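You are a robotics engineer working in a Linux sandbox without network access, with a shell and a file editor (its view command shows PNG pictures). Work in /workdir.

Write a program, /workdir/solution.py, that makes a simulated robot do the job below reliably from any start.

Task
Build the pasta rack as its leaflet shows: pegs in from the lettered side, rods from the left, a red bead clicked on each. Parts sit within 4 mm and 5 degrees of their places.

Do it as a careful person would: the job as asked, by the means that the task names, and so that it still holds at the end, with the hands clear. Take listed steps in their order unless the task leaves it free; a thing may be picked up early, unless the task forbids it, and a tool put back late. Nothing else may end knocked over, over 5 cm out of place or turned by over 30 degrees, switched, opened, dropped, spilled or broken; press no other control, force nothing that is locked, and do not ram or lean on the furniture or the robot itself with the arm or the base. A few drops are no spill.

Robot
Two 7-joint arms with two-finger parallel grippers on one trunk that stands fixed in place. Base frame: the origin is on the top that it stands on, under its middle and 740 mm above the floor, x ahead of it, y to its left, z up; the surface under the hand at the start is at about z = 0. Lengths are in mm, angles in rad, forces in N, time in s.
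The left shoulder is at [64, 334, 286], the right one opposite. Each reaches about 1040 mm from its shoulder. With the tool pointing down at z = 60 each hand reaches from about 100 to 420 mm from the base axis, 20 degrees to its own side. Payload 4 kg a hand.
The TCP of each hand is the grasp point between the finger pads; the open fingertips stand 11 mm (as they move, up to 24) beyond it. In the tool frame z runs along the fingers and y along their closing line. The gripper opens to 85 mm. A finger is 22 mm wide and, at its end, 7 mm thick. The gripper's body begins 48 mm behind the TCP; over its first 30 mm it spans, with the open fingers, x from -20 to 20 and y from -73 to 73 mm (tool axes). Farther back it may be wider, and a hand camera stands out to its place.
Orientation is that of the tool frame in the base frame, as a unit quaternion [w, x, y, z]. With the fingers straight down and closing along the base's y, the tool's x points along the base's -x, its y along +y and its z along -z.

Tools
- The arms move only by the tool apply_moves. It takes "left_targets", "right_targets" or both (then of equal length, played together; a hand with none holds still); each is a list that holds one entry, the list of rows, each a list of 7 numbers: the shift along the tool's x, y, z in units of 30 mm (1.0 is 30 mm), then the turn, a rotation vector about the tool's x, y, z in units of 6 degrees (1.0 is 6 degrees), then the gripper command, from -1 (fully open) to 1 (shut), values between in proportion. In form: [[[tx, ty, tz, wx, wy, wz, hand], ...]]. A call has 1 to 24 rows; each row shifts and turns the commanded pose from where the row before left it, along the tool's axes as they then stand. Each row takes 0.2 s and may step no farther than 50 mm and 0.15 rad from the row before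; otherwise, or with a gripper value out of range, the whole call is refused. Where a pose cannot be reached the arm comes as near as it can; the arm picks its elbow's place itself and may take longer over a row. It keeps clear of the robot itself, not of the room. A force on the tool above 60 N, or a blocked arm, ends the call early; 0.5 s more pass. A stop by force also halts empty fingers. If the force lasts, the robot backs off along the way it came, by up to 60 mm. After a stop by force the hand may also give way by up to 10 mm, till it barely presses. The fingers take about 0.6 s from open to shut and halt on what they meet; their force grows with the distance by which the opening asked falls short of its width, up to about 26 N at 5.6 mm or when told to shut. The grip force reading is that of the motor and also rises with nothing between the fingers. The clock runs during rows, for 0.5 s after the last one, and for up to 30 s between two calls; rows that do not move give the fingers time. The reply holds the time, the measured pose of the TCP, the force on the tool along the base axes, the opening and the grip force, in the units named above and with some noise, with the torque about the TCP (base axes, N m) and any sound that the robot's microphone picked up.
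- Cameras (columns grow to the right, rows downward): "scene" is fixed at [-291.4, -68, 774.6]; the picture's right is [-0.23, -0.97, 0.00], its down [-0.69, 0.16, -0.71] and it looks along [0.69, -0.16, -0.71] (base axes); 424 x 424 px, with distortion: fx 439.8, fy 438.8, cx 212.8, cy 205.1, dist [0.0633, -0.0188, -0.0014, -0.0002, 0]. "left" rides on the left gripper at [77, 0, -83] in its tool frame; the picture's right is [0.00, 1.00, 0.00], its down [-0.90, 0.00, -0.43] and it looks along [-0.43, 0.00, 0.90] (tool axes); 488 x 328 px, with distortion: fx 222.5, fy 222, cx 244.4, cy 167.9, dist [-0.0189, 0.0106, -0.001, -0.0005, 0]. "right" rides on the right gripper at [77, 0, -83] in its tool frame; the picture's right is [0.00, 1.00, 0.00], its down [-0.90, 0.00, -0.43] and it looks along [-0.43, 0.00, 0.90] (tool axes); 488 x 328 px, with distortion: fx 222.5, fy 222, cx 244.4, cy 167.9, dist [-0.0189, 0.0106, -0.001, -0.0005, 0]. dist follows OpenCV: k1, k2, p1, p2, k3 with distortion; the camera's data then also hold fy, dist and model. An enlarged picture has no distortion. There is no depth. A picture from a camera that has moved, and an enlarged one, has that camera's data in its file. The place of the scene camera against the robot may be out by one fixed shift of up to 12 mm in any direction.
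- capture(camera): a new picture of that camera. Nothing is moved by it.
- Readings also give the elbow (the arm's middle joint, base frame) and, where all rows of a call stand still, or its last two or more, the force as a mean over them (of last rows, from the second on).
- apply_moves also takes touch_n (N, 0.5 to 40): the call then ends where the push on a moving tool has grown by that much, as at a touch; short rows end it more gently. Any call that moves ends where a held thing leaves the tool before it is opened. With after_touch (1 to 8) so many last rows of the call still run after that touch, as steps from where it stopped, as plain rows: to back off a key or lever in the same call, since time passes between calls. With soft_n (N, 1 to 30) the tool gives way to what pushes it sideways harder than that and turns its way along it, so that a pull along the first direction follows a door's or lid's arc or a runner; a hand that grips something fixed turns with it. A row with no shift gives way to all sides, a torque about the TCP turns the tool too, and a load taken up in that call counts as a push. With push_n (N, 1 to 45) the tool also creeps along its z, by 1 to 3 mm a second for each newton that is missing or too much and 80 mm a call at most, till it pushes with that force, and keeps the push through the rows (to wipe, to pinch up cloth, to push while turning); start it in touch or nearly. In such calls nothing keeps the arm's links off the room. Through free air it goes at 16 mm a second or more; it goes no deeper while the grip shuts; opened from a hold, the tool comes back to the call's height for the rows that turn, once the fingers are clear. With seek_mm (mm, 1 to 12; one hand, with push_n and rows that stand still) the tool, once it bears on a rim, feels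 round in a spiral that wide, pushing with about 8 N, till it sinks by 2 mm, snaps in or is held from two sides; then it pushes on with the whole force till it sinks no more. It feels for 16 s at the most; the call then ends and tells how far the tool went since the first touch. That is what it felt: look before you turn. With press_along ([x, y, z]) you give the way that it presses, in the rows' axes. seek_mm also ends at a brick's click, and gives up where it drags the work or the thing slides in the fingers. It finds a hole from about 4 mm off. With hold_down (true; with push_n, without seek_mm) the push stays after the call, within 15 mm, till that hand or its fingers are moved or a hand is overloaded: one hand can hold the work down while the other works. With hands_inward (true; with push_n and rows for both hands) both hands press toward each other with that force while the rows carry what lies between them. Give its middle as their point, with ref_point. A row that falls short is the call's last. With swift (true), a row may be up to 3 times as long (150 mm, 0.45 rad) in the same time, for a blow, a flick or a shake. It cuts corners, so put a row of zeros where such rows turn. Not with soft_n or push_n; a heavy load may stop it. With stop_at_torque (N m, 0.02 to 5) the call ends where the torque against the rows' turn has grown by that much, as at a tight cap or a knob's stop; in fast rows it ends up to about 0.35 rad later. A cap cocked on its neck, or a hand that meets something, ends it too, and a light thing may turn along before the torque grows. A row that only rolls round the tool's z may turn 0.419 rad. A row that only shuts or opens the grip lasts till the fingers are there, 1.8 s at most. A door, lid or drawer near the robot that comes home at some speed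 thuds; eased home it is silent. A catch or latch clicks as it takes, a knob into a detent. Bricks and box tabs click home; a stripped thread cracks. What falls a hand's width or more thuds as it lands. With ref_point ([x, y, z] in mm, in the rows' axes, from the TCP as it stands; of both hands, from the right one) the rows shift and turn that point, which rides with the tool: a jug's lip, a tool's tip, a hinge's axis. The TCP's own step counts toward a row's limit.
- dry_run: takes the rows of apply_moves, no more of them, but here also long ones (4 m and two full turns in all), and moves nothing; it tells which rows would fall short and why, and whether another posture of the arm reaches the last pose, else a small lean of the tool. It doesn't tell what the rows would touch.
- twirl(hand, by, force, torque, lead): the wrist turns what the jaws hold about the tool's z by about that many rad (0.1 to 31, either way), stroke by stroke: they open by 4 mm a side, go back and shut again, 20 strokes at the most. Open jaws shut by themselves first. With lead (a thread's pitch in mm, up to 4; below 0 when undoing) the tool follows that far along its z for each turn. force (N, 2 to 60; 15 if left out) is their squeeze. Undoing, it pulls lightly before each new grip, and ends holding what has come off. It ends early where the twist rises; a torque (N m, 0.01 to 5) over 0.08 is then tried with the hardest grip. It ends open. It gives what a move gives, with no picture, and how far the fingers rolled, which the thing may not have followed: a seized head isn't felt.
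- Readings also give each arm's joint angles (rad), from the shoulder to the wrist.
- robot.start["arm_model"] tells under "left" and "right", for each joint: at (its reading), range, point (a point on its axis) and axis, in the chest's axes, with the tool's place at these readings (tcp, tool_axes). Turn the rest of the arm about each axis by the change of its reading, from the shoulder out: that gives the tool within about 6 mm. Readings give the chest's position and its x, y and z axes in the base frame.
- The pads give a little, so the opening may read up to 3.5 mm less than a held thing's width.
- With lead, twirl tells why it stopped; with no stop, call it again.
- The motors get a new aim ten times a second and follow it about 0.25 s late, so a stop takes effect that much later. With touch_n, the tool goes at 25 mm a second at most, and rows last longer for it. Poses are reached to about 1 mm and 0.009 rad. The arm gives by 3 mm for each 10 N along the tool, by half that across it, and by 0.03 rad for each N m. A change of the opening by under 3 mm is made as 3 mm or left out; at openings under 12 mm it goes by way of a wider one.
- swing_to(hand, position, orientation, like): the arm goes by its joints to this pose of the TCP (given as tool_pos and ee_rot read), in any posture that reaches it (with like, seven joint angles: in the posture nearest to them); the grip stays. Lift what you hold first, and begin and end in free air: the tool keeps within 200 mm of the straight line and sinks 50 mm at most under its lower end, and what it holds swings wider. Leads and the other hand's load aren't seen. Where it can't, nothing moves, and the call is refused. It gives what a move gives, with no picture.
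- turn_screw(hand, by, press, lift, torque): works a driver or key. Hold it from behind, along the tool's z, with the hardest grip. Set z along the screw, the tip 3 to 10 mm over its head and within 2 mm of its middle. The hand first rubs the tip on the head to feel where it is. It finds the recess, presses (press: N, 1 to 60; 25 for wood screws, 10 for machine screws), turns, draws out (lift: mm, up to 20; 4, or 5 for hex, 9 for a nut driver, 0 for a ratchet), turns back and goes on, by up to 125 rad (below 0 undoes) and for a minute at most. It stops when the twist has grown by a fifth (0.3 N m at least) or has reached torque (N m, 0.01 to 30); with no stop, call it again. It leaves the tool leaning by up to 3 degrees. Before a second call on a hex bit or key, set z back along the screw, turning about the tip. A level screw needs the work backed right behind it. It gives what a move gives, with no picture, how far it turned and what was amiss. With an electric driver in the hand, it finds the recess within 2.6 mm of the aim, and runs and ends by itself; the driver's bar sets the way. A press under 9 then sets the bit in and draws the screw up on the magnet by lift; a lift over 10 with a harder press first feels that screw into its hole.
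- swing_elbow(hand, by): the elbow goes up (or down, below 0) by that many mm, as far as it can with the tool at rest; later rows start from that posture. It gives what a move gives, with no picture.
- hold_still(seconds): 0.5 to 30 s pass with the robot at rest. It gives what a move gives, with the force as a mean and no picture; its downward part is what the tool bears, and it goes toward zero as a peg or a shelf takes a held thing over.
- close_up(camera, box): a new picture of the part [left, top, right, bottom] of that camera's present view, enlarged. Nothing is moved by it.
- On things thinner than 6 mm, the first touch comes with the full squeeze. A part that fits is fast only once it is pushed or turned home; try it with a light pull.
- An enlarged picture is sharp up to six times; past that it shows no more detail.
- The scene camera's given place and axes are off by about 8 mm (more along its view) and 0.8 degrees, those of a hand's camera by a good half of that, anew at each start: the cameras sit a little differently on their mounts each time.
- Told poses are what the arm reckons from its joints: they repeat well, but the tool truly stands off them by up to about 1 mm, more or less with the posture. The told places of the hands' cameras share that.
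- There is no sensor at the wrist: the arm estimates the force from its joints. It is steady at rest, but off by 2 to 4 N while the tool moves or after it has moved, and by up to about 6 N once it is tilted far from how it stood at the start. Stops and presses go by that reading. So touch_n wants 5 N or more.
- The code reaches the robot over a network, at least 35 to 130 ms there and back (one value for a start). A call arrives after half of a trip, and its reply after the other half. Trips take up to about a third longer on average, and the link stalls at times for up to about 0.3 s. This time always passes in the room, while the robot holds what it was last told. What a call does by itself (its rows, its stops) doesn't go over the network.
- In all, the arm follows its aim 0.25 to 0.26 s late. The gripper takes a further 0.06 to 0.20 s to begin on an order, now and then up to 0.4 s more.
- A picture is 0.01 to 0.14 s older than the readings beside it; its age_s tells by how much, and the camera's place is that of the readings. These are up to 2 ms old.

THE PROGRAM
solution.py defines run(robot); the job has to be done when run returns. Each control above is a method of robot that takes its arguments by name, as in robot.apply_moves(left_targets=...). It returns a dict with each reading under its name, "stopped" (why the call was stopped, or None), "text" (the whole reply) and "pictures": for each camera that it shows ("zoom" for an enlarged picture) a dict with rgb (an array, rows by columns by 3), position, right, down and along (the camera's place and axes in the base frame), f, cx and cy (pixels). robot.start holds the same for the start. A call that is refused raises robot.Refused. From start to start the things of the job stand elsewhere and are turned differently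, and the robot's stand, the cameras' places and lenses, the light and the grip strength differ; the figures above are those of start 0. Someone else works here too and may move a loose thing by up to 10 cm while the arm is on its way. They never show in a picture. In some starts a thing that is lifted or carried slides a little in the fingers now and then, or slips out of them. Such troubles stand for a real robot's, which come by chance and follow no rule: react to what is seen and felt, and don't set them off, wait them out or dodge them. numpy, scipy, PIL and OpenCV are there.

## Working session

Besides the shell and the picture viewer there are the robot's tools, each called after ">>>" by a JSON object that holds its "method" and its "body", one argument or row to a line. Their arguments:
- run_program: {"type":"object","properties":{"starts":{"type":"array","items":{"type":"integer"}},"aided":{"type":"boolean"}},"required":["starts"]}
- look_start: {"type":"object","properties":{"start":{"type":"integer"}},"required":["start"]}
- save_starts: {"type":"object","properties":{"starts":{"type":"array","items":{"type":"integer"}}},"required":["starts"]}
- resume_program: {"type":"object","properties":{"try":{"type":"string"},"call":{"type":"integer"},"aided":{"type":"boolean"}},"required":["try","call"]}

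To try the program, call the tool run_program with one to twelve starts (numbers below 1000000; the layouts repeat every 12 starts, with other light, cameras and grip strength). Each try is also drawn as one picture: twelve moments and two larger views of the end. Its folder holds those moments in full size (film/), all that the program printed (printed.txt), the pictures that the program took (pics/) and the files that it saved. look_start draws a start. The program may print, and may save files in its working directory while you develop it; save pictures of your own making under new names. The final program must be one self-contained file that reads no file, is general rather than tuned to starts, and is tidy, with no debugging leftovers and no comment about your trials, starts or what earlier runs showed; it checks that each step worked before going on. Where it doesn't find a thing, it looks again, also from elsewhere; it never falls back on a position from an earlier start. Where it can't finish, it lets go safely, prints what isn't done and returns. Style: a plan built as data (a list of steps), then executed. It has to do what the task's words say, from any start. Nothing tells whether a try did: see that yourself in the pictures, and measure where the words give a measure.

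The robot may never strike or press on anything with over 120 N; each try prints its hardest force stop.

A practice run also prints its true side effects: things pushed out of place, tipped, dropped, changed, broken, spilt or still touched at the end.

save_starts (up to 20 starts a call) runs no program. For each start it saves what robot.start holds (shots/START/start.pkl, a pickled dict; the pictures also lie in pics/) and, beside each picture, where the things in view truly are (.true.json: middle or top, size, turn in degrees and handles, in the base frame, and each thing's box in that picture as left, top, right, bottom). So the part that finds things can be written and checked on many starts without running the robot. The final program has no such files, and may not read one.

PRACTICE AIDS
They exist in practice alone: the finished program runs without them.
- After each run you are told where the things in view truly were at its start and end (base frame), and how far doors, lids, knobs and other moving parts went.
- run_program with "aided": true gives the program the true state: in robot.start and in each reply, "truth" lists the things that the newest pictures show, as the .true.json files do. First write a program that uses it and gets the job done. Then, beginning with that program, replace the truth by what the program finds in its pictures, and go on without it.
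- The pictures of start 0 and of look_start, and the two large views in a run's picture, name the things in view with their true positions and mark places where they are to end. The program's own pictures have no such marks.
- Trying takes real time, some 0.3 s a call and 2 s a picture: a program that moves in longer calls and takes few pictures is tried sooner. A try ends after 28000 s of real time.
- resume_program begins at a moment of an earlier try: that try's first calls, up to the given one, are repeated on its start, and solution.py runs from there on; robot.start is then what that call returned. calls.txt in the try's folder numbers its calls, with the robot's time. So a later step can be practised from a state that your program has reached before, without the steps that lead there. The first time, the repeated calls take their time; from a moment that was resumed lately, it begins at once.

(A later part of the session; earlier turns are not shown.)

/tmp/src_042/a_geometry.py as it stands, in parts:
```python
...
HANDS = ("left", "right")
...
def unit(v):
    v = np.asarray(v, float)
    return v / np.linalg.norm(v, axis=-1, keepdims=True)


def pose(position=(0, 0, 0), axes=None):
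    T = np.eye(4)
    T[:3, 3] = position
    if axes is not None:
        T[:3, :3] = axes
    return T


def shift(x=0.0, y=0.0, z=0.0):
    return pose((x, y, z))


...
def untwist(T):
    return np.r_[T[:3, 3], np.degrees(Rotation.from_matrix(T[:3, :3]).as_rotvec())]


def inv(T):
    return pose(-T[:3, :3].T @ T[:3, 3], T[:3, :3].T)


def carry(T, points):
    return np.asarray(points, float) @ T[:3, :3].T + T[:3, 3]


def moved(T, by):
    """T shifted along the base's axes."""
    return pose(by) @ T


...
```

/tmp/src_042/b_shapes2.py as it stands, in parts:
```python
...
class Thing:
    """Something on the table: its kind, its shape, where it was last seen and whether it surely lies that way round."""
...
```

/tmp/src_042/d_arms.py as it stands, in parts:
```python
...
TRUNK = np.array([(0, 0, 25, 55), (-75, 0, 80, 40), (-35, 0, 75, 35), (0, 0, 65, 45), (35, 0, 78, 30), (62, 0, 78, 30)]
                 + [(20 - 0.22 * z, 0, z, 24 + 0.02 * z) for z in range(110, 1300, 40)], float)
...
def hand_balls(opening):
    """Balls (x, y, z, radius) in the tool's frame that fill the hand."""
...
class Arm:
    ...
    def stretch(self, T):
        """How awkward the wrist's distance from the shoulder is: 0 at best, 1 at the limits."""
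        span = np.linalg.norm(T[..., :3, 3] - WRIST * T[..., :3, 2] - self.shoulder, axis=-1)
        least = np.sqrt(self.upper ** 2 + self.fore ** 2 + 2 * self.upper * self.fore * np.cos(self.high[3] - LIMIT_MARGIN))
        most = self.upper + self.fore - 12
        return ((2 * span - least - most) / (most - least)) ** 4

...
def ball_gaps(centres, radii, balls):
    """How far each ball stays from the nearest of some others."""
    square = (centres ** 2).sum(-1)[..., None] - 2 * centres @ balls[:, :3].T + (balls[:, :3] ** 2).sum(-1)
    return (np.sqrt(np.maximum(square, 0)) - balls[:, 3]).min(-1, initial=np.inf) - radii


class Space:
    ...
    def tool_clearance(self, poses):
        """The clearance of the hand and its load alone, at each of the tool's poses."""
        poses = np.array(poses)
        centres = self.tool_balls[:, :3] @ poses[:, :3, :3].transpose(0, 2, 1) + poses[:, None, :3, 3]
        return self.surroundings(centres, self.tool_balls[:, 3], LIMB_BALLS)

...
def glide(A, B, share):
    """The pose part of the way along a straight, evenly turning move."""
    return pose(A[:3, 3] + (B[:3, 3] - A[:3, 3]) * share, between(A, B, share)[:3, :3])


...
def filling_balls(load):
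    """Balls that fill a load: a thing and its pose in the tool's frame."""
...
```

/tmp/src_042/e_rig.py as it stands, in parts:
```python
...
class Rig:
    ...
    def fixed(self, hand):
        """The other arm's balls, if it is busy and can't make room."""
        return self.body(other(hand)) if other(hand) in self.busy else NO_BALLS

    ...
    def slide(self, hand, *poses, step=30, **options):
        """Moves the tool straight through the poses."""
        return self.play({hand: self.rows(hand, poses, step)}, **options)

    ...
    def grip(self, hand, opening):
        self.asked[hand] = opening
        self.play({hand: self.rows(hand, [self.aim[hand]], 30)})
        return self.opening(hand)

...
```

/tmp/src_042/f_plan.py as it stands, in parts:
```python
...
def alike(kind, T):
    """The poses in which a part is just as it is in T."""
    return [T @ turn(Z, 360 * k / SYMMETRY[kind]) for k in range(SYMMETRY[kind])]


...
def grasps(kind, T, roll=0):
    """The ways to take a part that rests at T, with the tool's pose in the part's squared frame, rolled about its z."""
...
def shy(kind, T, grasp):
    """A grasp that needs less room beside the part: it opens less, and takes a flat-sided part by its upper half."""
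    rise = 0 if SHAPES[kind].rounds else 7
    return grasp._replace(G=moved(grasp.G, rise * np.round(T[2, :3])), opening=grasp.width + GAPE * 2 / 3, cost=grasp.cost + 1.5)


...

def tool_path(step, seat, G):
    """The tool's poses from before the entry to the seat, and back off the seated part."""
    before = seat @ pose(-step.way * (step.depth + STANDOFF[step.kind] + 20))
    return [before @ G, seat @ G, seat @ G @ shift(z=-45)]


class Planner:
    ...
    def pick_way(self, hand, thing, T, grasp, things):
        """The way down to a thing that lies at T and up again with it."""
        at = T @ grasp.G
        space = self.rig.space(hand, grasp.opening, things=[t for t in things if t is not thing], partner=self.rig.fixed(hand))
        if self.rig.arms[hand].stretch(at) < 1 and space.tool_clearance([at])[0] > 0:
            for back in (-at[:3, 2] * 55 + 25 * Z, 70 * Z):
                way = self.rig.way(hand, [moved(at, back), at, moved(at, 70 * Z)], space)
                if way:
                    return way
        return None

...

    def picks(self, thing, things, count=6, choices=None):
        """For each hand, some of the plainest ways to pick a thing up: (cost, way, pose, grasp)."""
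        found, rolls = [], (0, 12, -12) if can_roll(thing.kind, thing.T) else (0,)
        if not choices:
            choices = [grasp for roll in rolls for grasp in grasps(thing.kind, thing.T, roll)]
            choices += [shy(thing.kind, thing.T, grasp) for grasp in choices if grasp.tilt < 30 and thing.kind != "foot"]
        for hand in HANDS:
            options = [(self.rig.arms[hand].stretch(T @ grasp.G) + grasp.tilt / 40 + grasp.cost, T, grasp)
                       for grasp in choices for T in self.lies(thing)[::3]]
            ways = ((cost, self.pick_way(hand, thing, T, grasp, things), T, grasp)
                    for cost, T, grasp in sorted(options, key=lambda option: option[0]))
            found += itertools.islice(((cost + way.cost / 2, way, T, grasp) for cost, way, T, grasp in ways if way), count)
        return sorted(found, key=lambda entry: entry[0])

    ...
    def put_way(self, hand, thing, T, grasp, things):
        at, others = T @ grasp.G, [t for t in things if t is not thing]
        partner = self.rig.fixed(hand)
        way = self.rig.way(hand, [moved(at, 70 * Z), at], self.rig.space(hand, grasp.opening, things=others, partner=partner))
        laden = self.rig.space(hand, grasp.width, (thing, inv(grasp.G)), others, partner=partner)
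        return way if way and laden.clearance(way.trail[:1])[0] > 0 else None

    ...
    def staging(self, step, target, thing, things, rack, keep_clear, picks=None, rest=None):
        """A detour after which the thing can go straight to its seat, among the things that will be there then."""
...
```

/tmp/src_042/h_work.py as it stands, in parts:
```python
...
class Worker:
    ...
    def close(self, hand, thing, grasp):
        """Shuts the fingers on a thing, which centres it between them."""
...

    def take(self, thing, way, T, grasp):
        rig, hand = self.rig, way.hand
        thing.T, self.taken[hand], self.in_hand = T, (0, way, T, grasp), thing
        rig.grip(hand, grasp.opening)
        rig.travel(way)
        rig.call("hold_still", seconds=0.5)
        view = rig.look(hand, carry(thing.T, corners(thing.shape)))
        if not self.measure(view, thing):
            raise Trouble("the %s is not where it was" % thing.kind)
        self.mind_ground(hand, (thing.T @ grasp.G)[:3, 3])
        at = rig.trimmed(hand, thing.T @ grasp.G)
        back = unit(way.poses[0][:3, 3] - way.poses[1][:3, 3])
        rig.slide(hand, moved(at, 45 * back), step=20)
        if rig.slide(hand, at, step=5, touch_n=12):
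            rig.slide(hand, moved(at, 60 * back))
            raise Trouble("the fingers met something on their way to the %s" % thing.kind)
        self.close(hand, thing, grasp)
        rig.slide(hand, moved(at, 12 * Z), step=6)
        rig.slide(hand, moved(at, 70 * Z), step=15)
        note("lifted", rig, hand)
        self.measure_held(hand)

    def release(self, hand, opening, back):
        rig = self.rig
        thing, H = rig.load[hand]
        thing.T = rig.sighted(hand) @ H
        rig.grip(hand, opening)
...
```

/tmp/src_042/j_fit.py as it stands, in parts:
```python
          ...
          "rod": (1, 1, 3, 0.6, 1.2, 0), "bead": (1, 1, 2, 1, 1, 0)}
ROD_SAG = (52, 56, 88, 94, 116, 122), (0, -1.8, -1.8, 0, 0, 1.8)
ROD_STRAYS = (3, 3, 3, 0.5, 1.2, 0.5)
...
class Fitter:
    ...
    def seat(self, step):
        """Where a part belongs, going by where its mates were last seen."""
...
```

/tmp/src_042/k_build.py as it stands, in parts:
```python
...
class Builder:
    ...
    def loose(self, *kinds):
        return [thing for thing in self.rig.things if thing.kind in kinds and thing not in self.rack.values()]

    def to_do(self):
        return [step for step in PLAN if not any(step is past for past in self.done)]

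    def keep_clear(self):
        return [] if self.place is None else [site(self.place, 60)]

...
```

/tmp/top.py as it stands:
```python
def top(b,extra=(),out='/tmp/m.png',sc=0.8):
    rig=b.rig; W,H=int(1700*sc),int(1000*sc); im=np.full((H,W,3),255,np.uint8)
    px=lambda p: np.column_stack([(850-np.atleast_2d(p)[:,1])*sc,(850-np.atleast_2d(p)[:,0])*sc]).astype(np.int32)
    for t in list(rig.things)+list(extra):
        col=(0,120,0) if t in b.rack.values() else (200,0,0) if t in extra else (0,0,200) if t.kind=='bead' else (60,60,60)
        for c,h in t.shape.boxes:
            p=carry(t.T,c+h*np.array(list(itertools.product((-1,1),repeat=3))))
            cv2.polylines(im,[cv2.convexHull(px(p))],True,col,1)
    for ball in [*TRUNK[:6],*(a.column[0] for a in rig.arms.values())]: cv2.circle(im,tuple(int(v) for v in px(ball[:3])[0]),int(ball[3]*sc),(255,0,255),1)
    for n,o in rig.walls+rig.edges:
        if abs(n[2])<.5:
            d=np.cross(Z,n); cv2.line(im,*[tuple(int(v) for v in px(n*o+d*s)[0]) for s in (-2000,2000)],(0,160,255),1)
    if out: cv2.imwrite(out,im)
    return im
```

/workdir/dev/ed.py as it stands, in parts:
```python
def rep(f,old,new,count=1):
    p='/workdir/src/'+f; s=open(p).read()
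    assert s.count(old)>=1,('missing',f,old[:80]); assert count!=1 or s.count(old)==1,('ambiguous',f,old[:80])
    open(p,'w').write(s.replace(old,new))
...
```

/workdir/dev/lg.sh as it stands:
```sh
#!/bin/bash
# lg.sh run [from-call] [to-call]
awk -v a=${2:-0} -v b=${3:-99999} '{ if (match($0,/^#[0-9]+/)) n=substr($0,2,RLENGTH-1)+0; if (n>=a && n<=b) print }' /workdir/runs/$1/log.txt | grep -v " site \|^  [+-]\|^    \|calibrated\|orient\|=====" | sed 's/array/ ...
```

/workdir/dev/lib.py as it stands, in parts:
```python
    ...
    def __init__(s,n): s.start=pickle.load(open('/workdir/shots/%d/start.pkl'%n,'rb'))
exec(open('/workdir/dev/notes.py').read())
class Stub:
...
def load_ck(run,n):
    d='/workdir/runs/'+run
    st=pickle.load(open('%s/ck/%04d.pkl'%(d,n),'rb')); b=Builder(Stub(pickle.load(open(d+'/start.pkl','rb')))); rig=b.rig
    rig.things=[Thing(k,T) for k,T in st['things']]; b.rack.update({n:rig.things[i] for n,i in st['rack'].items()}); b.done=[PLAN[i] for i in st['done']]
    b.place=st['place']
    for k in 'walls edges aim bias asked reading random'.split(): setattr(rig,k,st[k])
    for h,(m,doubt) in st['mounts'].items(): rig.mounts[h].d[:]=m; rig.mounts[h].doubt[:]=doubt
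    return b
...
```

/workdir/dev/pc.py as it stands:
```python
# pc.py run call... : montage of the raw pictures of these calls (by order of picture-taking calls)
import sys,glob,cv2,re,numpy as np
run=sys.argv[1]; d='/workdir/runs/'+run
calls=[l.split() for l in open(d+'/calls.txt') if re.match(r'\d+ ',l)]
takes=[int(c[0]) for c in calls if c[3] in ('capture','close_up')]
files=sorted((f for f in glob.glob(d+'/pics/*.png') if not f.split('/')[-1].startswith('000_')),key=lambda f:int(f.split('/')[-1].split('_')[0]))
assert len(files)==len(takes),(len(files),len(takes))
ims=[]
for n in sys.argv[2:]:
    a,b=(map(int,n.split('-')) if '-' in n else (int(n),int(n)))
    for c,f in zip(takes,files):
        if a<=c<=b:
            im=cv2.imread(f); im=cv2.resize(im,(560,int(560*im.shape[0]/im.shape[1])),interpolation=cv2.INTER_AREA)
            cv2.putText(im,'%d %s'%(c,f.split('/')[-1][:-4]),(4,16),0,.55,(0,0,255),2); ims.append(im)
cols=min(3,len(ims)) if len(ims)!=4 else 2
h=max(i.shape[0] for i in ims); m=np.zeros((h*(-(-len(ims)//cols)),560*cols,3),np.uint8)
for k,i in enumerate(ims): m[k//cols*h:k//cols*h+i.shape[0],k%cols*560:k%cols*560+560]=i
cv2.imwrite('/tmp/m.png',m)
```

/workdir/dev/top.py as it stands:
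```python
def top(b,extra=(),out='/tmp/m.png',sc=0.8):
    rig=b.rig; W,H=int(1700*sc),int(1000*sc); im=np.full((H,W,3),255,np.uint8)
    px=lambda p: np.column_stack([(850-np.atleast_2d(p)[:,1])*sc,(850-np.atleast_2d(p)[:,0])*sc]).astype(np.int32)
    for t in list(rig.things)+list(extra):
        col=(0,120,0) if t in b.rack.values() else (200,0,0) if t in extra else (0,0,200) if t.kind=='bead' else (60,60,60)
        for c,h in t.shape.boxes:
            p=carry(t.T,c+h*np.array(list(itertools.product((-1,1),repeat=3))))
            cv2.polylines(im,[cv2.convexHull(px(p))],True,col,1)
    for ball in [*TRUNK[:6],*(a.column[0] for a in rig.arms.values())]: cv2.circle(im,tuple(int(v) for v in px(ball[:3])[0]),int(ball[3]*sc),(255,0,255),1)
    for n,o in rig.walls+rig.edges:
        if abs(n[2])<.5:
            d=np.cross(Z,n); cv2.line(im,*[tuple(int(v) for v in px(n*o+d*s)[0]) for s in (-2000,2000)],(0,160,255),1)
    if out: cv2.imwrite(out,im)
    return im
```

View /tmp/m.png

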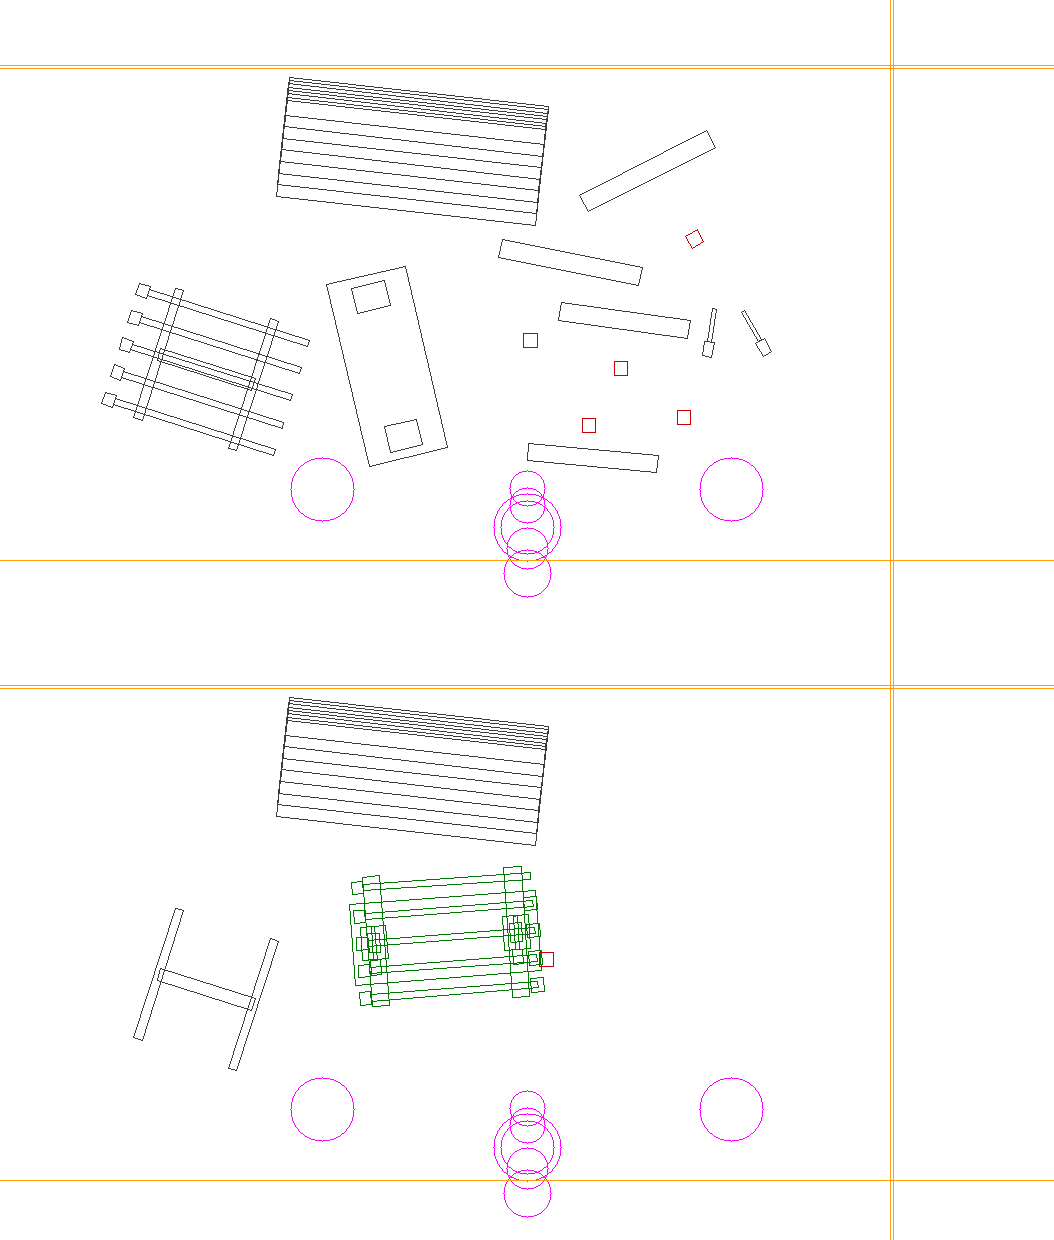

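```bash
cd /workdir; W=125 dev/lg.sh 042_start57 | awk '/STEP rod 4 thread/{p=1} /STEP rod 4 feed/{exit} p{print}' | grep -v "ground\|grip\|lifted" | sed 's/ open .*//' | head -90
```

```text
#581 STEP rod 4 thread 928.0
#581 fetch rod 4 ('left', 47, ([ 14., -5., 115.]), ([296., 503., 18.]))
#586 measure rod sup 0.97 0.94 n 137 [-0.55 -0.1 0. 0. 0. -0.1 ] 
#593 held rod sup 0.92 0.91 n 78 [-0.49 0.27 0.06 -0.14 -0.16 0.11] 
#595 measure foot sup 0.75 0.65 n 342 [-0.76 0.08 -0. 0. 0. -0.3 ] 
#597 measure bar sup 0.98 0.96 n 244 [-1.1 0.47 0.17 -0.09 -0.41 0.08] 
#597 held rod sup 0.91 0.86 n 67 [-0.42 0.23 0.05 -0.11 -0.14 0.08] 
#600 pushed t=953.0 pos [325.9 454.2 276.2] F [ 0.9 -1.2 -1.5]
#601 measure bar sup 0.97 0.92 n 250 [-1.54 0.49 0.22 -0.02 -0.43 -0.78] 
#601 inside [ 12. 12.04 109.96]
#602 pushed t=954.5 pos [328.3 441.3 276.1] F [ 1.2 -1.8 -1.5]
#603 measure bar sup 0.97 0.92 n 258 [ 1.11 0.01 0.41 -0.02 0.1 -0.83] 
#603 inside [25.04 22.21 99.79]
#604 pushed t=957.5 pos [336.2 400.8 276.1] F [ 0.7 -0.5 -2.6]
#605 measure bar sup 0.98 0.95 n 247 [ 3.43 0.48 0.22 -0.13 0.31 -0.77] 
#605 inside [64.21 61.61 60.39]
#606 pushed t=960.1 pos [341.4 377.2 276.7] F [ 1.2 -2.1 -2.6]
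#607 measure bar sup 0.99 0.96 n 231 [ 0.75 1.89 0.19 0.04 -0.99 -1.09] 
#607 inside [103.61 87.72 34.28]
#610 measure bar sup 0.98 0.95 n 237 [ 1.38 2.26 0.39 0.28 -1.03 -0.03] 
#611 measure foot sup 0.77 0.66 n 291 [ 1.61 -5.65 -0. 0. 0. -0.91] WIDE
#613 measure bar sup 0.98 0.97 n 239 [-4.24 0.2 -0.02 0.14 -1.05 0.71] 
#613 held rod sup 0.88 0.74 n 67 [ 0.35 0.2 -0.01 -0.01 0.12 -0.01] 
#616 aside bar sup 0.98 0.96 n 222 [ 1.94 0.25 1.41 -0.39 -0.41 0.25] 
#616 own rod sup 0.88 0.73 n 127 [-0.45 0.08 0.5 0.08 0.42 -0.08] 
#616 aside rod sup 0.88 0.73 n 127 [-0.45 0.08 0.5 0.08 0.42 -0.08] 
#616 tip shift [0.09 0.34 0.29]
#621 pushed t=978.0 pos [329.2 452. 275.2] F [ 1.7 -0.9 -4.1]
#622 measure bar sup 0.98 0.96 n 248 [-3.48 0.39 0.15 -0.17 -0.9 0.79] 
#622 inside [ 12. 11.7 110.3]
#623 pushed t=979.6 pos [332. 439.2 275.2] F [ 1.3 -1.1 -4.5]
#624 measure bar sup 0.97 0.93 n 257 [-1.13 0.49 0.18 -0.13 -0.44 0.83] 
#624 inside [24.7 22.86 99.14]
#625 pushed t=982.5 pos [338.7 399.4 275. ] F [ 0.6 2. -0.8]
#626 measure bar sup 0.96 0.90 n 251 [ 3.44 0.29 0.47 -0.13 -0.11 -0.22] 
#626 inside [64.86 57.84 64.16]
#628 measure bar sup 0.97 0.95 n 234 [-1.52 0.31 0.18 -0.06 -0.37 0.41] 
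#629 measure foot sup 0.77 0.65 n 338 [ 0.03 0.36 -0. 0. 0. -0.14] 
#631 measure bar sup 0.96 0.89 n 238 [-1.3 0.2 0.15 -0.14 -0.42 0.49] 
#631 held rod sup 0.94 0.90 n 73 [ 0.33 0.1 -0.02 -0.08 0.11 0.06] 
#633 pushed t=992.0 pos [330.8 450.4 274.1] F [ 1.2 -0.9 -1.2]
#634 measure bar sup 0.97 0.93 n 243 [ 2.17 0.37 0.32 -0. 0.22 -0.64] 
#634 inside [ 12. 7.35 114.65]
#635 pushed t=993.5 pos [333. 437.5 274.7] F [ 0.6 0.3 -2. ]
#636 measure bar sup 0.96 0.91 n 246 [ 2.1 0.08 0.12 0.06 0.17 -0.58] 
#636 inside [ 20.35 20.7 101.3 ]
#637 pushed t=996.5 pos [340.5 399.9 275. ] F [-0.9 3.7 -2.7]
#638 measure bar sup 0.46 0.16 n 242 [ 2.87 -1.5 -0.07 1.01 0.1 -1.59] 
#640 measure bar sup 0.88 0.79 n 190 [21.69 3.55 0.85 -0.1 -0.27 -1.76] WIDE
#641 measure foot sup 0.60 0.41 n 328 [ 3.2 -16.44 -0. 0. 0. -1.55] WIDE
#643 measure bar sup 0.95 0.88 n 236 [ 4.62 0.47 0.56 -0.03 -0.45 -0.02] 
#644 held rod sup 0.94 0.91 n 154 [ 1.2 0.13 -0.1 -0.07 0.41 0.05] 
#649 pushed t=1011.8 pos [344.2 429.6 277.7] F [ 0.1 2.1 -1.6]
#650 measure bar sup 0.95 0.85 n 242 [11.89 0.4 0.66 -0.06 0.98 -1.37] WIDE
#650 inside [ 12. 2.21 119.79]
#652 measure bar sup 0.93 0.86 n 232 [ 7.6 0.45 0.64 0.16 0.07 -0.76] 
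#653 measure foot sup 0.78 0.65 n 348 [ 0.36 -6.5 -0. 0. 0. -0.29] WIDE
#655 measure bar sup 0.97 0.93 n 231 [ 1.59 0.41 0.46 0.06 0.08 -0.56] 
#656 held rod sup 0.91 0.84 n 154 [ 1.23 0.13 -0.1 -0.07 0.42 0.06] 
#660 pushed t=1022.0 pos [341.7 423. 276.5] F [ 2.4 -1.2 -1.7]
#661 measure bar sup 0.98 0.94 n 244 [ 2.58 -0.56 0.45 0.48 0.27 -0.76] 
#661 inside [ 12. 11.39 110.61]
#662 pushed t=1023.6 pos [343.9 410.3 276.7] F [ 1.2 -0.2 -1.9]
#663 measure bar sup 0.99 0.98 n 238 [ 2.54 -0.5 0.44 0.61 0.25 -0.81] 
#663 inside [24.39 24.28 97.72]
#664 pushed t=1026.6 pos [349.9 368.5 277.1] F [-0.7 -1.9 -3.9]
#665 measure bar sup 1.00 1.00 n 236 [ 2.08 -1.01 0.24 0.24 0.21 -0.62] 
#665 inside [66.28 66.92 55.08]
#666 pushed t=1029.5 pos [355.5 327. 278.3] F [ 0.8 -2.8 -2.3]
#667 measure bar sup 0.97 0.92 n 230 [ 1.88 -1.86 -0.01 0.59 -0.4 -0.42] 
#667 inside [108.92 108.95 13.05]
#668 pushed t=1031.1 pos [357.4 314.5 278.8] F [ 0.7 -2. -2.6]
#669 measure bar sup 0.98 0.95 n 235 [ 6.47 -1.65 0.35 0.61 0.35 -1.22] 
#669 inside [122. 116.73 5.27]
#670 pushed t=1032.3 pos [358.6 310.1 278.6] F [ 1.5 -1.4 0.4]
#671 measure bar sup 0.97 0.91 n 237 [ 7.12 -0.99 0.1 0.43 0.38 -1.27] 
#671 inside [122. 120.83 1.17]
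#674 measure rod sup 0.81 0.73 n 205 [ 5.85 7.24 -0.89 0.58 3.1 -0.82] WIDE
#674 seated rod 4 (True, ([-2.95, 8.96, -0.64, 0.58, 3.1 , -0.82]), ([-2.28, 9.76, 7.46, 0.62, 3.04, -0.81]))
```

```bash
cd /workdir; ls runs/042_start53 | grep -v "^ov_"; ls runs/042_start53/film | head -30; for s in 50 52 53 54 55 56 58; do echo $s; tail -40 runs/042_start$s/log.txt | grep "seated bead" | sed 's/array//g; s/  */ /g' | awk -F'[][]' '{print "   ",$4}' | tail -5; done
```

```text
calls.txt
ck
film
film.png
log.txt
pics
printed.txt
solution.py
start.pkl
00_0s.png
01_46s.png
02_100s.png
03_176s.png
04_326s.png
05_510s.png
06_701s.png
07_915s.png
08_1128s.png
09_1391s.png
10_1715s.png
11_2025s.png
50
    -1.34, 1.11, -3.39, -0.53, -0.52, 0. 
    -1.42, 1.79, -3.3 , -0.47, 0.01, -0. 
    -0.94, 0.72, -1.28, -0.4 , 0.05, -0. 
     0.13, 0.31, -0.93, 0.02, 0.02, 0. 
     0.03, -0.14, 0.28, -0.47, 0.27, -0. 
52
    -1.78, -1.04, 2.52, 0.02, 0.23, -0. 
    -2.41, 0.78, 1.55, 0.02, 0.18, -0. 
    -2.4 , 0.47, 0.97, 0.11, 0.16, -0. 
    -0.06, -1.14, -0.13, 0.58, -0.03, -0. 
    -0.15, -1.92, -0.65, -0.01, 0.13, -0. 
53
    -0.73, -0.37, -1.01, -0.15, 0.17, -0. 
    -2.39, 2.36, -0.09, -0.15, 0.16, -0. 
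    -2.35, 3.47, 0.35, -0.15, 0.16, -0. 
    -0.34, 0.79, -0.92, -0.38, 0.1 , -0. 
    -0.19, -1.72, 2.15, 0.26, 0.13, -0. 
54
    -1.87, -0.87, 0.47, -0.27, 0.18, -0. 
    -2.02, 0.4 , 0.39, -0.23, 0.27, -0. 
    -2.06, 0.54, 0.61, -0.26, 0.31, -0. 
    -0.49, 1.22, -0.12, -0.19, -0.11, 0. 
    -0.13, -0.55, 0.11, -0.38, 0.24, -0. 
55
    -1.25, 0.21, 1.46, -0.61, 0.05, -0. 
    -2.6 , 0. , -0.74, -0.6 , 0.16, -0. 
    -2.38, 0.41, -2.28, -0.65, 0.26, -0. 
    -2.45, 1.84, -1.84, -0.66, 0.27, -0. 
    -1.88, 0.59, -1.86, -0.68, 0.35, -0. 
56
    -1.21, 1.51, 0.76, 0.07, -0.16, -0. 
    -1.26, 3.75, -0.04, 0.17, -0.14, -0. 
    -1.39, 4.76, -0.97, 0.17, -0.01, -0. 
    -1.36, 4.95, -1.51, 0.22, -0.01, 0. 
    -1.4 , 4.74, -1.49, 0.2 , 0.08, 0. 
58
    -0.54, -0.56, 0.84, -0.09, -0.15, 0. 
    -0.7 , 0.83, -0.07, -0.29, 0.07, -0. 
    -0.63, 0.6 , -0.71, -0.19, 0.35, -0. 
    -0.82, 1.96, -0.94, -0.25, 0.06, -0. 
    -0.82, 2.47, -1.34, -0.26, 0.16, -0. 
```

```bash
cd /workdir; cat src/i_survey.py | sed -n '/def views_of/,/def calibrate/p' | head -120; sed -n '/^class Sight/,/^def fit(/p' src/c_fit.py
```

```text
    def views_of(self, thing):
        """Views of a thing, one after another: from where the hands are, and then from elsewhere."""
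        rig, points, views = self.rig, carry(thing.T, corners(thing.shape)), []
        for hand in sorted(HANDS, key=lambda hand: np.linalg.norm(rig.eye(hand) - thing.middle)):
            shows = rig.would_see(hand, carry(inv(rig.tool(hand)), points), rig.opening(hand), rig.load[hand])
            if shows.mean() > 0.45 and np.linalg.norm(rig.eye(hand) - thing.middle) < 480:
                yield rig.look(hand, points, 25)
        while len(views) < 3 and self.look_over(thing, views, slopes=(35, 50, 65, 80)):
            yield views[-1]

    def recount(self, place, loose):
        """Looks afresh, round a place and then ever wider, for what is missing and what of the loose things has moved."""
        views, before = [], list(self.rig.things)
        for radius in (170, 450, 3000):
            self.look_round(views, np.linalg.norm(PLOTS - place[:2], axis=-1) < radius)
            for thing in [thing for thing in loose if thing in self.rig.things]:
                at = Loose(thing.T, ON_TABLE, pose(thing.middle))
                sights = [sight for sight in sights_of(thing, at, best_views(views, thing, 3), self.known) if len(sight.outline()[0]) > 40]
                result = sights and fit(sights, [at])
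                if sights and result.count >= 20 and not result.good:
                    note("gone " + thing.kind, (thing.middle, result))
                    self.rig.things.remove(thing)
            if self.take_stock(views):
                break
        for thing in self.rig.things:
            thing.sure &= thing in before or thing.kind != "bead"

    def find_rack(self, foot, parts):
        """Looks afresh for the foot, which has been moved with the parts on it."""
        views = []
        self.look_round(views, np.linalg.norm(PLOTS - foot.middle[:2], axis=-1) < 260)
        found = candidates("foot", 1, views, [thing for thing in self.known if thing not in parts], self.rig.edges)
        mark, seen, *_ = max(found, key=lambda entry: entry[0], default=(0, None))
        if mark < LIKELY:
            raise Trouble("the foot is not to be found")
        note("cand", seen, mark, _[0], (_[1], True))
        change = min((seen.T, seen.T @ turn(Z, 180)), key=lambda T: apart(T, foot.T)[1]) @ inv(foot.T)
        for part in parts:
            part.T = change @ part.T

    def lock_on(self, foot, loose, view):
        """The foot's sight in a view, paired with its edges wherever near they show, however the camera sits; or None."""
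        if len(sights_of(foot, loose, [view], self.known)[0].outline()[0]) < 100:
            return None
        pivot = pose(foot.middle, view.camera[:3, :3])
        own, result = best_fit(lambda own: sights_of(foot, own, [view], self.known),
                               [(0, Loose(foot.T, (15, 15, 15, 1, 1, 1), pivot, (x, y, 0, 0, 0, 0))) for x, y in RING], 0.8)
        sight, = sights_of(foot, own, [view], self.known)
        sight.match(1.5)
        sight.place = lambda: view.of(loose.T)
        return sight if result.good else None

    def calibrate(self, foot, views, more):
class Sight:
    """A shape in a view; place() gives its pose in that camera's frame."""

    def __init__(self, view, shape, place, screens=()):
        self.view, self.shape, self.place, self.screens = view, shape, place, screens

    def outline(self):
        """The points of the shape's edges that should show, with their tangents and edge numbers."""
        T = self.place()
        points, tangents, edge = self.shape.outline(inv(T)[:3, 3])
        seen = carry(T, points)
        keep = self.view.inside(self.view.pixels(seen), 4) & ~self.view.hides(seen)
        for shape, place, margin in self.screens:
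            back = inv(place())
            for centre, half in shape.boxes:
                keep &= ~behind_box(back[:3, 3], carry(back, seen), centre, half + margin)
        return points[keep], tangents[keep], edge[keep]

    def profiles(self, reach):
        """Edge strength across each outline point, out to reach mm on both sides.

        A cylinder's sides are referred to its axis, as its apparent width says little about its distance.
        """
        rim, tangents, edge = self.outline()
        points = np.where(((edge < 0) & (tangents[:, 2] > 0.999))[:, None], rim * Z, rim)
        T, view = self.place(), self.view
        uv, anchor = view.pixels(carry(T, rim)), view.pixels(carry(T, points))
        along = view.pixels(carry(T, points + tangents * 0.1)) - anchor
        along /= np.linalg.norm(along, axis=1, keepdims=True) + 1e-9
        normal = along[:, ::-1] * (1, -1)
        scale = view.f[0] / np.median(carry(T, points)[:, 2]) if len(points) else 1.0
        span = max(reach * scale, 2.5)
        step = max(0.5, round(span / 7.5) / 4)
        offsets = np.arange(-np.ceil(span / step), np.ceil(span / step) + 1) * step
        if step not in view.blurred:
            view.blurred[step] = cv2.GaussianBlur(view.rgb.astype(np.float32), (0, 0), max(0.8, step))
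        image = view.blurred[step]
        line = uv[:, None] + offsets[:, None] * normal[:, None]
        gap = max(0.75, step) * normal[:, None]
        sides = [sum(sample(image, line + side * gap + k * along[:, None]) for k in (-2, 0, 2)) / 3
                 for side in (-1, 1)]
        change = (sides[1] - sides[0]) / (np.maximum(sides[0], sides[1]).mean(-1, keepdims=True) + 25)
        grey = change.mean(-1)
        strength = np.sqrt(grey ** 2 + 4 * ((change - grey[..., None]) ** 2).mean(-1))
        steep = np.linalg.norm(sides[1] - sides[0], axis=-1)
        strength[~view.inside(line)] = 0
        return points, edge, anchor, normal, offsets, strength, steep, scale

    def match(self, reach):
        """Pairs each outline point with the likeliest edge in the picture."""
        points, edge, uv, normal, offsets, strength, steep, self.scale = self.profiles(reach)
        peak = np.zeros_like(strength)
        peak[:, 1:-1] = (steep[:, 1:-1] >= steep[:, :-2]) & (steep[:, 1:-1] > steep[:, 2:])
        worth = np.sqrt(np.minimum(strength, 0.25))
        shared = np.zeros_like(worth)
        for number in np.unique(edge):
            rows = edge == number
            shared[rows] = cv2.blur(worth[rows], (3, 9))
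        score = peak * (strength > 0.02) * worth * shared * np.exp(-0.8 * (offsets / offsets[-1]) ** 2)
        best = np.clip(score.argmax(1), 1, len(offsets) - 2)
        rows = np.arange(len(points))
        found = score[rows, best] > 0
        a, b, c = (steep[rows, best + k] for k in (-1, 0, 1))
        fine = np.clip(0.5 * (a - c) / np.minimum(a - 2 * b + c, -1e-6), -0.5, 0.5)
        offset = offsets[best] + fine * (offsets[1] - offsets[0])
        self.points, self.normal, self.target = points, normal, uv + offset[:, None] * normal
        self.trust = np.minimum(strength[rows, best] / 0.1, 1.0) * found

    def errors(self):
        return ((self.view.pixels(carry(self.place(), self.points)) - self.target) * self.normal).sum(1)


class Fit(namedtuple("Fit", "support weakest count")):
    @property
    def good(self):
        return self.support > 0.55 and self.weakest > 0.17 and self.count >= 12


def adjust(sights, looses, reach):
    """Adjusts the loose poses till the outlines' points lie on the edges that they were paired with, within about reach.

    Tells what share of the edges was met: in all, and among those that bear on the worst freedom.
    """
    free = [(loose, k) for loose in looses for k in range(6) if loose.leeway[k] > 0]
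    leeway, now = np.array([(loose.leeway[k], loose.d[k]) for loose, k in free]).T
    scale = np.concatenate([np.full(len(s.points), s.scale) for s in sights])
    trust = np.concatenate([s.trust for s in sights])
    noise = 1.5 + 0.6 * scale
    errors = np.concatenate([s.errors() for s in sights])
    slopes = np.zeros((len(errors), len(free)))
    for column, (loose, k) in enumerate(free):
        loose.d[k] += 0.01
        slopes[:, column] = (np.concatenate([s.errors() for s in sights]) - errors) / 0.01
        loose.d[k] -= 0.01
    slopes[np.abs(slopes) > 1e3] = 0
    step = np.zeros(len(free))
    for share, pull in ((1.0, 0.1), (0.6, 0.1), (0.4, 0.1), (0.3, 0.1), (0.25, 0.1), (0.25, 1.0)):
        width = np.maximum(share * reach * scale, 0.6 + 0.1 * scale)
        weight = trust / noise ** 2 / (1 + ((errors + slopes @ step) / width) ** 2) ** 2
        hessian = slopes.T @ (slopes * weight[:, None]) + np.diag(pull / leeway ** 2)
        step = -np.linalg.solve(hessian, slopes.T @ (weight * errors) + pull * now / leeway ** 2)
    for (loose, k), change, doubt in zip(free, step, np.sqrt(np.diag(np.linalg.inv(hessian)))):
        loose.d[k] += change
        loose.doubt[k] = doubt
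    met = np.minimum(2 * trust, 1) / (1 + ((errors + slopes @ step) / (0.8 + 0.6 * scale)) ** 4)
    slopes, blind = slopes / noise[:, None], np.eye(len(free)) / 1.5 ** 2
    shares = np.linalg.eigvals(np.linalg.solve(slopes.T @ slopes + blind, slopes.T @ (slopes * met[:, None]) + blind))
    return Fit(met.sum() / max(len(met), 1), shares.real.min(), len(met))


def fit(sights, looses, reaches=(6, 4, 2.5, 1.5, 1, 0.7)):
```

```bash
cd /workdir; ls -d runs/*start11 runs/*start23 runs/*start35 runs/*start47 2>/dev/null; grep -h "move ('bar\|fetch .*bar" runs/*start11/log.txt runs/*start23/log.txt runs/042_start59/log.txt | cut -c1-150; grep " + bar\| + post" runs/042_start59/log.txt | head -5;  python dev/pc.py 042_start59 610-621; python - <<'EOF'
import cv2
a=cv2.imread('/workdir/runs/042_start59/film/'+sorted(__import__('os').listdir('/workdir/runs/042_start59/film'))[-1]); m=cv2.imread('/tmp/m.png'); print(a.shape,m.shape)
EOF
```

```text
runs/032_start11
runs/034_start11
runs/037_start23
runs/038_start35
#282 move ('bar', 'left', 0, array([184., -65.,  22.]), array([ 240., -225.,   22.]))
#304 move ('bar', 'left', 0, array([ 241., -225.,   22.]), array([ 195., -180.,   22.]))
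#342 move ('bar', 'left', 0, array([ 242., -229.,   22.]), array([ 195., -180.,   22.]))
#372 move ('bar', 'left', 15, array([ 195., -179.,   22.]), array([ 285., -270.,   22.]))
#392 move ('bar', 'left', 0, array([ 285., -269.,   22.]), array([ 195., -180.,   22.]))
#413 move ('bar', 'left', 0, array([ 195., -180.,   22.]), array([ 285., -270.,   22.]))
#441 move ('bar', 'left', 0, array([ 285., -270.,   22.]), array([ 195., -180.,   22.]))
#465 move ('bar', 'left', 0, array([ 195., -180.,   22.]), array([ 285., -270.,   22.]))
#487 move ('bar', 'left', 0, array([ 285., -270.,   22.]), array([ 240., -180.,   22.]))
#506 move ('bar', 'left', 0, array([ 240., -180.,   22.]), array([ 285., -225.,   22.]))
#530 move ('bar', 'left', 0, array([ 285., -225.,   22.]), array([ 195., -180.,   22.]))
#551 move ('bar', 'left', 0, array([ 195., -180.,   22.]), array([ 285., -270.,   22.]))
#584 fetch left cross bar ('left', 15, array([ 0.,  3., 41.]), array([183., -64.,  22.]))
  + bar mid [ 98.3 -19.7  21.5] yaw 141.3 mark 1.70 score 0.89 sup 0.88 0.73
  + bar mid [184.2 -64.1  21.5] yaw 133.6 mark 1.60 score 0.79 sup 0.82 0.79
  + post mid [ 168.  -163.9    9. ] yaw 48.3 mark 1.49 score 0.81 sup 0.69 0.67
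  + post mid [ 291.6 -256.5    9. ] yaw 29.2 mark 1.28 score 0.55 sup 0.78 0.69
(400, 640, 3) (750, 1680, 3)
```

View /tmp/m.png

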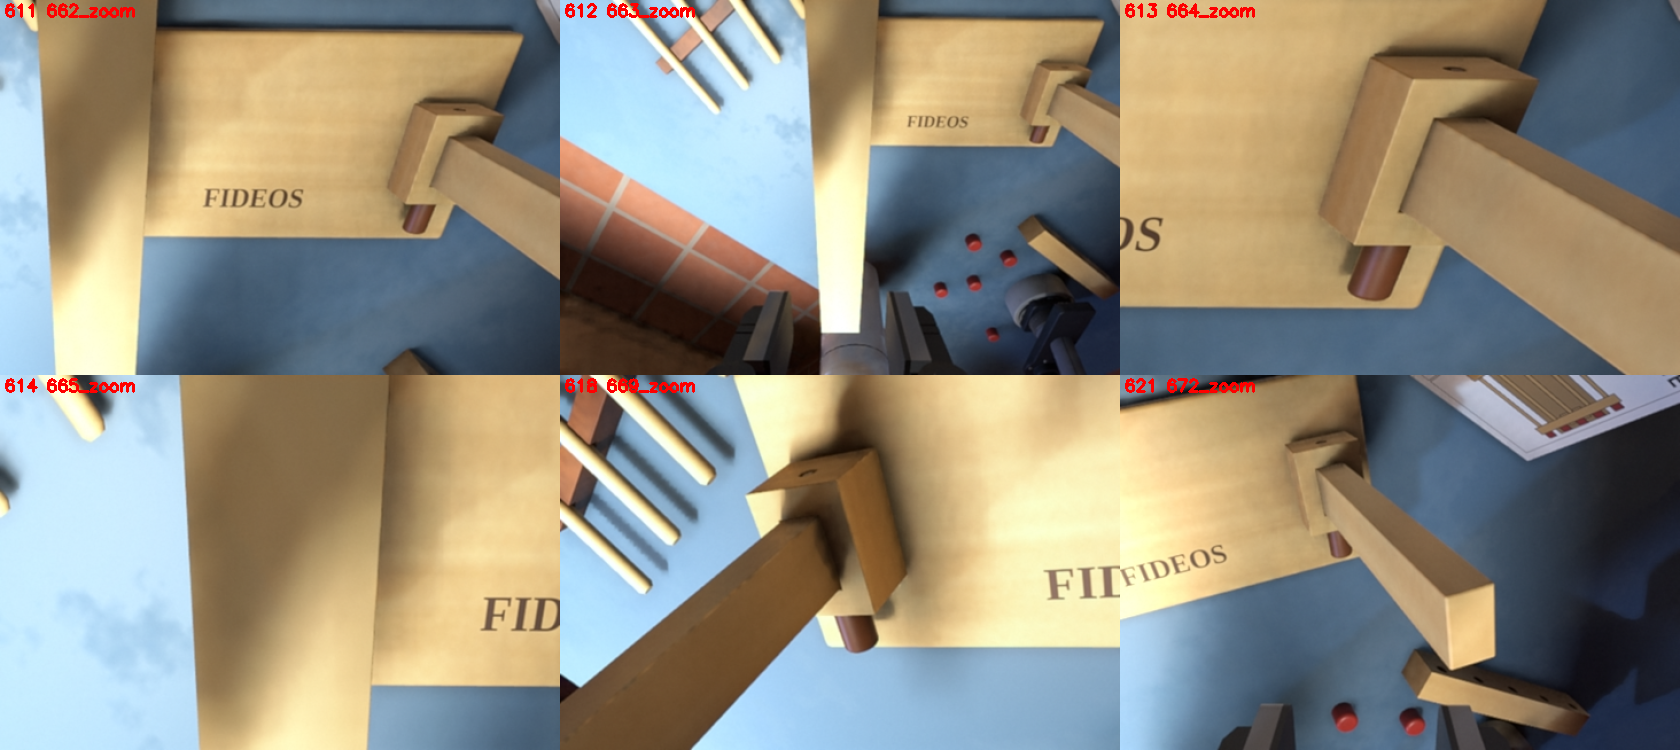

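```bash
cd /workdir; cat dev/ed.py; cat > /tmp/e1.py <<'EOF'
import sys; sys.path.insert(0,'/workdir/dev'); from ed import *
rep('f_plan.py','''        """The way down to a thing that lies at T and up again with it."""
        at = T @ grasp.G
        space = self.rig.space(hand, grasp.opening, things=[t for t in things if t is not thing], partner=self.rig.fixed(hand))
        if self.rig.arms[hand].stretch(at) < 1 and space.tool_clearance([at])[0] > 0:
            for back in (-at[:3, 2] * 55 + 25 * Z, 70 * Z):
                way = self.rig.way(hand, [moved(at, back), at, moved(at, 70 * Z)], space)
''','''        """The way down to a thing that lies at T and up again with it."""
        at = T @ grasp.G
        space = self.rig.space(hand, grasp.opening, things=[t for t in things if t is not thing], partner=self.rig.fixed(hand))
        if self.rig.arms[hand].stretch(at) < 1 and space.tool_clearance([at])[0] > 0:
            for back in (-at[:3, 2] * 55 + 25 * Z, 70 * Z):
                way = self.rig.way(hand, [moved(at, back), at, moved(at, lift(Thing(thing.kind, T)))], space)
''')
rep('f_plan.py','''def tool_path(step, seat, G):''','''def lift(thing):
    """The way up from the table for a thing; it slants outward where the trunk overhangs that."""
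    balls = filling_balls((thing, thing.T))
    overhung = ball_gaps(balls[:, :3] * (1, 1, 0), balls[:, 3], TRUNK[:6] * (1, 1, 0, 1)).min() < 8
    return 70 * Z + 25 * overhung * unit(thing.middle * (1, 1, 0))


def tool_path(step, seat, G):''')
rep('f_plan.py','''            choices += [shy(thing.kind, thing.T, grasp) for grasp in choices if grasp.tilt < 30 and thing.kind != "foot"]
''','''            choices += [grasp._replace(G=shift(y=y) @ grasp.G, cost=abs(y) / 15) for grasp in choices
                        if thing.kind == "bar" and grasp.cost < 0.1 for y in (-45, 45, -70, 70)]
            choices += [shy(thing.kind, thing.T, grasp) for grasp in choices if grasp.tilt < 30 and thing.kind != "foot"]
''')
rep('f_plan.py','''        at, others = T @ grasp.G, [t for t in things if t is not thing]
        partner = self.rig.fixed(hand)
        way =''','''        """The way to set a thing down at T, or just above that if the fingertips would touch the table first."""
        at, others, balls = T @ grasp.G, [t for t in things if t is not thing], hand_balls(grasp.opening)
        at, partner = moved(at, np.clip((balls[:, 3] - carry(at, balls[:, :3])[:, 2]).max(), 0, 4) * Z), self.rig.fixed(hand)
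        way =''')
rep('f_plan.py','''    def picks(self, thing, things, count=6''','''    def dragging(self, rack, T):
        """The way to grip a post low down and slide the rack till its foot stands at T: (way, post, grasp), or None."""
        rig, change, found = self.rig, T @ inv(rack[0].T), []
        others = [thing for thing in rig.things if thing not in rack]
        then = others + [Thing(part.kind, change @ part.T) for part in rack]
        for post, hand in itertools.product((part for part in rack if part.kind == "post"), HANDS):
            for grasp, spin in itertools.product(grasps("post", pose()), alike("post", pose())):
                grasp = grasp._replace(G=spin @ grasp.G)
                at, to = post.T @ grasp.G, change @ post.T @ grasp.G
                if grasp.G[2, 3] > 120 or rig.arms[hand].stretch(np.array([at, to])).max() > 1:
                    continue
                changes = np.array([glide(at, to, share) @ inv(at) for share in np.linspace(0, 1, 8)])
                gaps = np.min([self.gaps(part, changes @ part.T, others) for part in rack if part.kind in ("foot", "bar")], 0)
                if gaps.min() < min(gaps[0] - 3, 5):
                    continue
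                way = first = rig.way(hand, [at @ shift(z=-55), at], rig.space(hand, grasp.opening))
                for poses, things in (([at, to], others), ([to, to @ shift(z=-55)], then)):
                    way = way and rig.way(hand, poses, rig.space(hand, grasp.opening, things=things), way.trail[-1:])
                found += [(first.cost + way.cost + grasp.G[2, 3] / 100 - grasp.width / 12, first, post, grasp)] if way else []
        return min(found, key=lambda entry: entry[0])[1:] if found else None

    def picks(self, thing, things, count=6''')
rep('h_work.py','''    def take(self, thing, way, T, grasp):
        rig, hand = self.rig, way.hand
        thing.T, self.taken[hand], self.in_hand = T, (0, way, T, grasp), thing
        rig.grip(hand, grasp.opening)''','''    def seize(self, thing, way, grasp):
        """Goes to a thing, measures it once more and grips it; gives the tool's pose there."""
        rig, hand = self.rig, way.hand
        rig.grip(hand, grasp.opening)''')
rep('h_work.py','''        self.close(hand, thing, grasp)
        rig.slide(hand, moved(at, 12 * Z), step=6)
        rig.slide(hand, moved(at, 70 * Z), step=15)
''','''        self.close(hand, thing, grasp)
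        return at

    def take(self, thing, way, T, grasp):
        rig, hand = self.rig, way.hand
        thing.T, self.taken[hand], self.in_hand = T, (0, way, T, grasp), thing
        at = self.seize(thing, way, grasp)
        rig.slide(hand, moved(at, 12 * Z), step=6)
        rig.slide(hand, moved(at, lift(thing)), step=15)
''')
rep('j_fit.py','(0, -1.8, -1.8, 0, 0, 1.8)','(0, -2.6, -2.6, 0, 0, 2.7)')
EOF
python /tmp/e1.py
cat > /tmp/a.py <<'EOF'
exec(open('/workdir/dev/lib.py').read()); exec(open('/workdir/dev/top.py').read())
b=load_ck('042_start48',916); st=b.to_do()[0]; p=b.loose('rod')[0]; pl=b.planner; rack=list(b.rack.values())
t=time.time(); d=pl.staging(st,b.fitter.seat(st),p,b.rig.things,rack,b.keep_clear()); print(d and (d[0].hand,d[2].tilt,d[3][:3,3]), time.time()-t)
b=load_ck('042_start59',609); st=b.to_do()[0]; p=b.loose('bar')[0]; pl=b.planner; rack=list(b.rack.values())
t=time.time()
for c,w,T,g in pl.picks(p,b.rig.things): print(round(c,2),w.hand,g.tilt,g.G[:3,3].round(1),g.opening,(w.poses[2]-w.poses[1])[:3,3])
print(time.time()-t)
d=pl.staging(st,b.fitter.seat(st),p,b.rig.things,rack,b.keep_clear()); print(d and (d[0].hand,d[2].tilt,d[3][:3,3]), time.time()-t)
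for run,n in (('042_start59',609),('042_start57',967),('042_start49',592),('042_start48',916)):
    b=load_ck(run,n); t=time.time(); d=b.planner.dragging(list(b.rack.values()),b.place)
    print(run,untwist(b.rack['foot'].T)[[0,1,5]],untwist(b.place)[[0,1,5]],d and (d[0].hand,d[0].cost,d[2].tilt,d[2].width,d[2].G[:3,3]),time.time()-t)
EOF
OMP_NUM_THREADS=1 python /tmp/a.py
```

```text
def rep(f,old,new,count=1):
    p='/workdir/src/'+f; s=open(p).read()
    assert s.count(old)>=1,('missing',f,old[:80]); assert count!=1 or s.count(old)==1,('ambiguous',f,old[:80])
    open(p,'w').write(s.replace(old,new))
def between(f,a,b,new):
    """replaces from the start of a up to the start of b (or the end)"""
    p='/workdir/src/'+f; s=open(p).read(); assert s.count(a)==1,('start',f,a,s.count(a)); i=s.index(a); j=s.index(b,i+len(a)) if b else len(s)
    open(p,'w').write(s[:i]+new+s[j:])
('left', 0, array([213.33,  86.15,  10.01])) 8.142725706100464
4.44 right 27 [  0.  -51.   41.8] 40.0 [24.5  -4.99 70.  ]
4.48 right 15 [  0.  -48.1  41.4] 40.0 [24.5  -4.99 70.  ]
4.53 right 27 [  0.  -51.   41.8] 40.0 [24.5  -4.99 70.  ]
4.64 right 15 [  0.  -48.1  41.4] 40.0 [24.5  -4.99 70.  ]
4.8 right 38 [  0.  -53.7  41.2] 40.0 [24.5  -4.99 70.  ]
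4.83 right 38 [  0.  -53.7  41.2] 40.0 [24.5  -4.99 70.  ]
6.28 left 15 [  0.  -48.1  41.4] 40.0 [24.5  -4.99 70.  ]
6.33 left 0 [  0.  -70.   39.4] 40.0 [24.5  -4.99 70.  ]
6.36 left 15 [  0.  -48.1  41.4] 40.0 [24.5  -4.99 70.  ]
6.8 left 0 [  0.  -70.   39.4] 40.0 [24.5  -4.99 70.  ]
7.75 left 15 [  0.  -48.1  48.4] 36.0 [24.5  -4.99 70.  ]
7.88 left 15 [  0.  -48.1  48.4] 36.0 [24.5  -4.99 70.  ]
1.885953426361084
('right', 27, array([ 150., -135.,    0.])) 9.262024879455566
042_start59 [361.82 214.13 -93.76] [330. 210. -80.] ('left', np.float64(1.9164806171489388), 38, 30, array([ 8.61,  0.  , 88.06])) 3.376070737838745
042_start57 [335.23 132.05 -85.06] [330. 180. -80.] ('right', np.float64(2.7716410491922367), 38, 30, array([ 8.61, -0.  , 88.06])) 2.699047803878784
042_start49 [429.59 -37.26 -52.82] [360. 120. -80.] ('right', np.float64(2.149080998007331), 38, 30, array([ 8.61,  0.  , 88.06])) 2.4906840324401855
042_start48 [ 362.3  -294.88   63.56] [ 360. -300.   60.] ('right', np.float64(2.131588378823341), 38, 30, array([ 8.61, -0.  , 88.06])) 2.66814923286438
```

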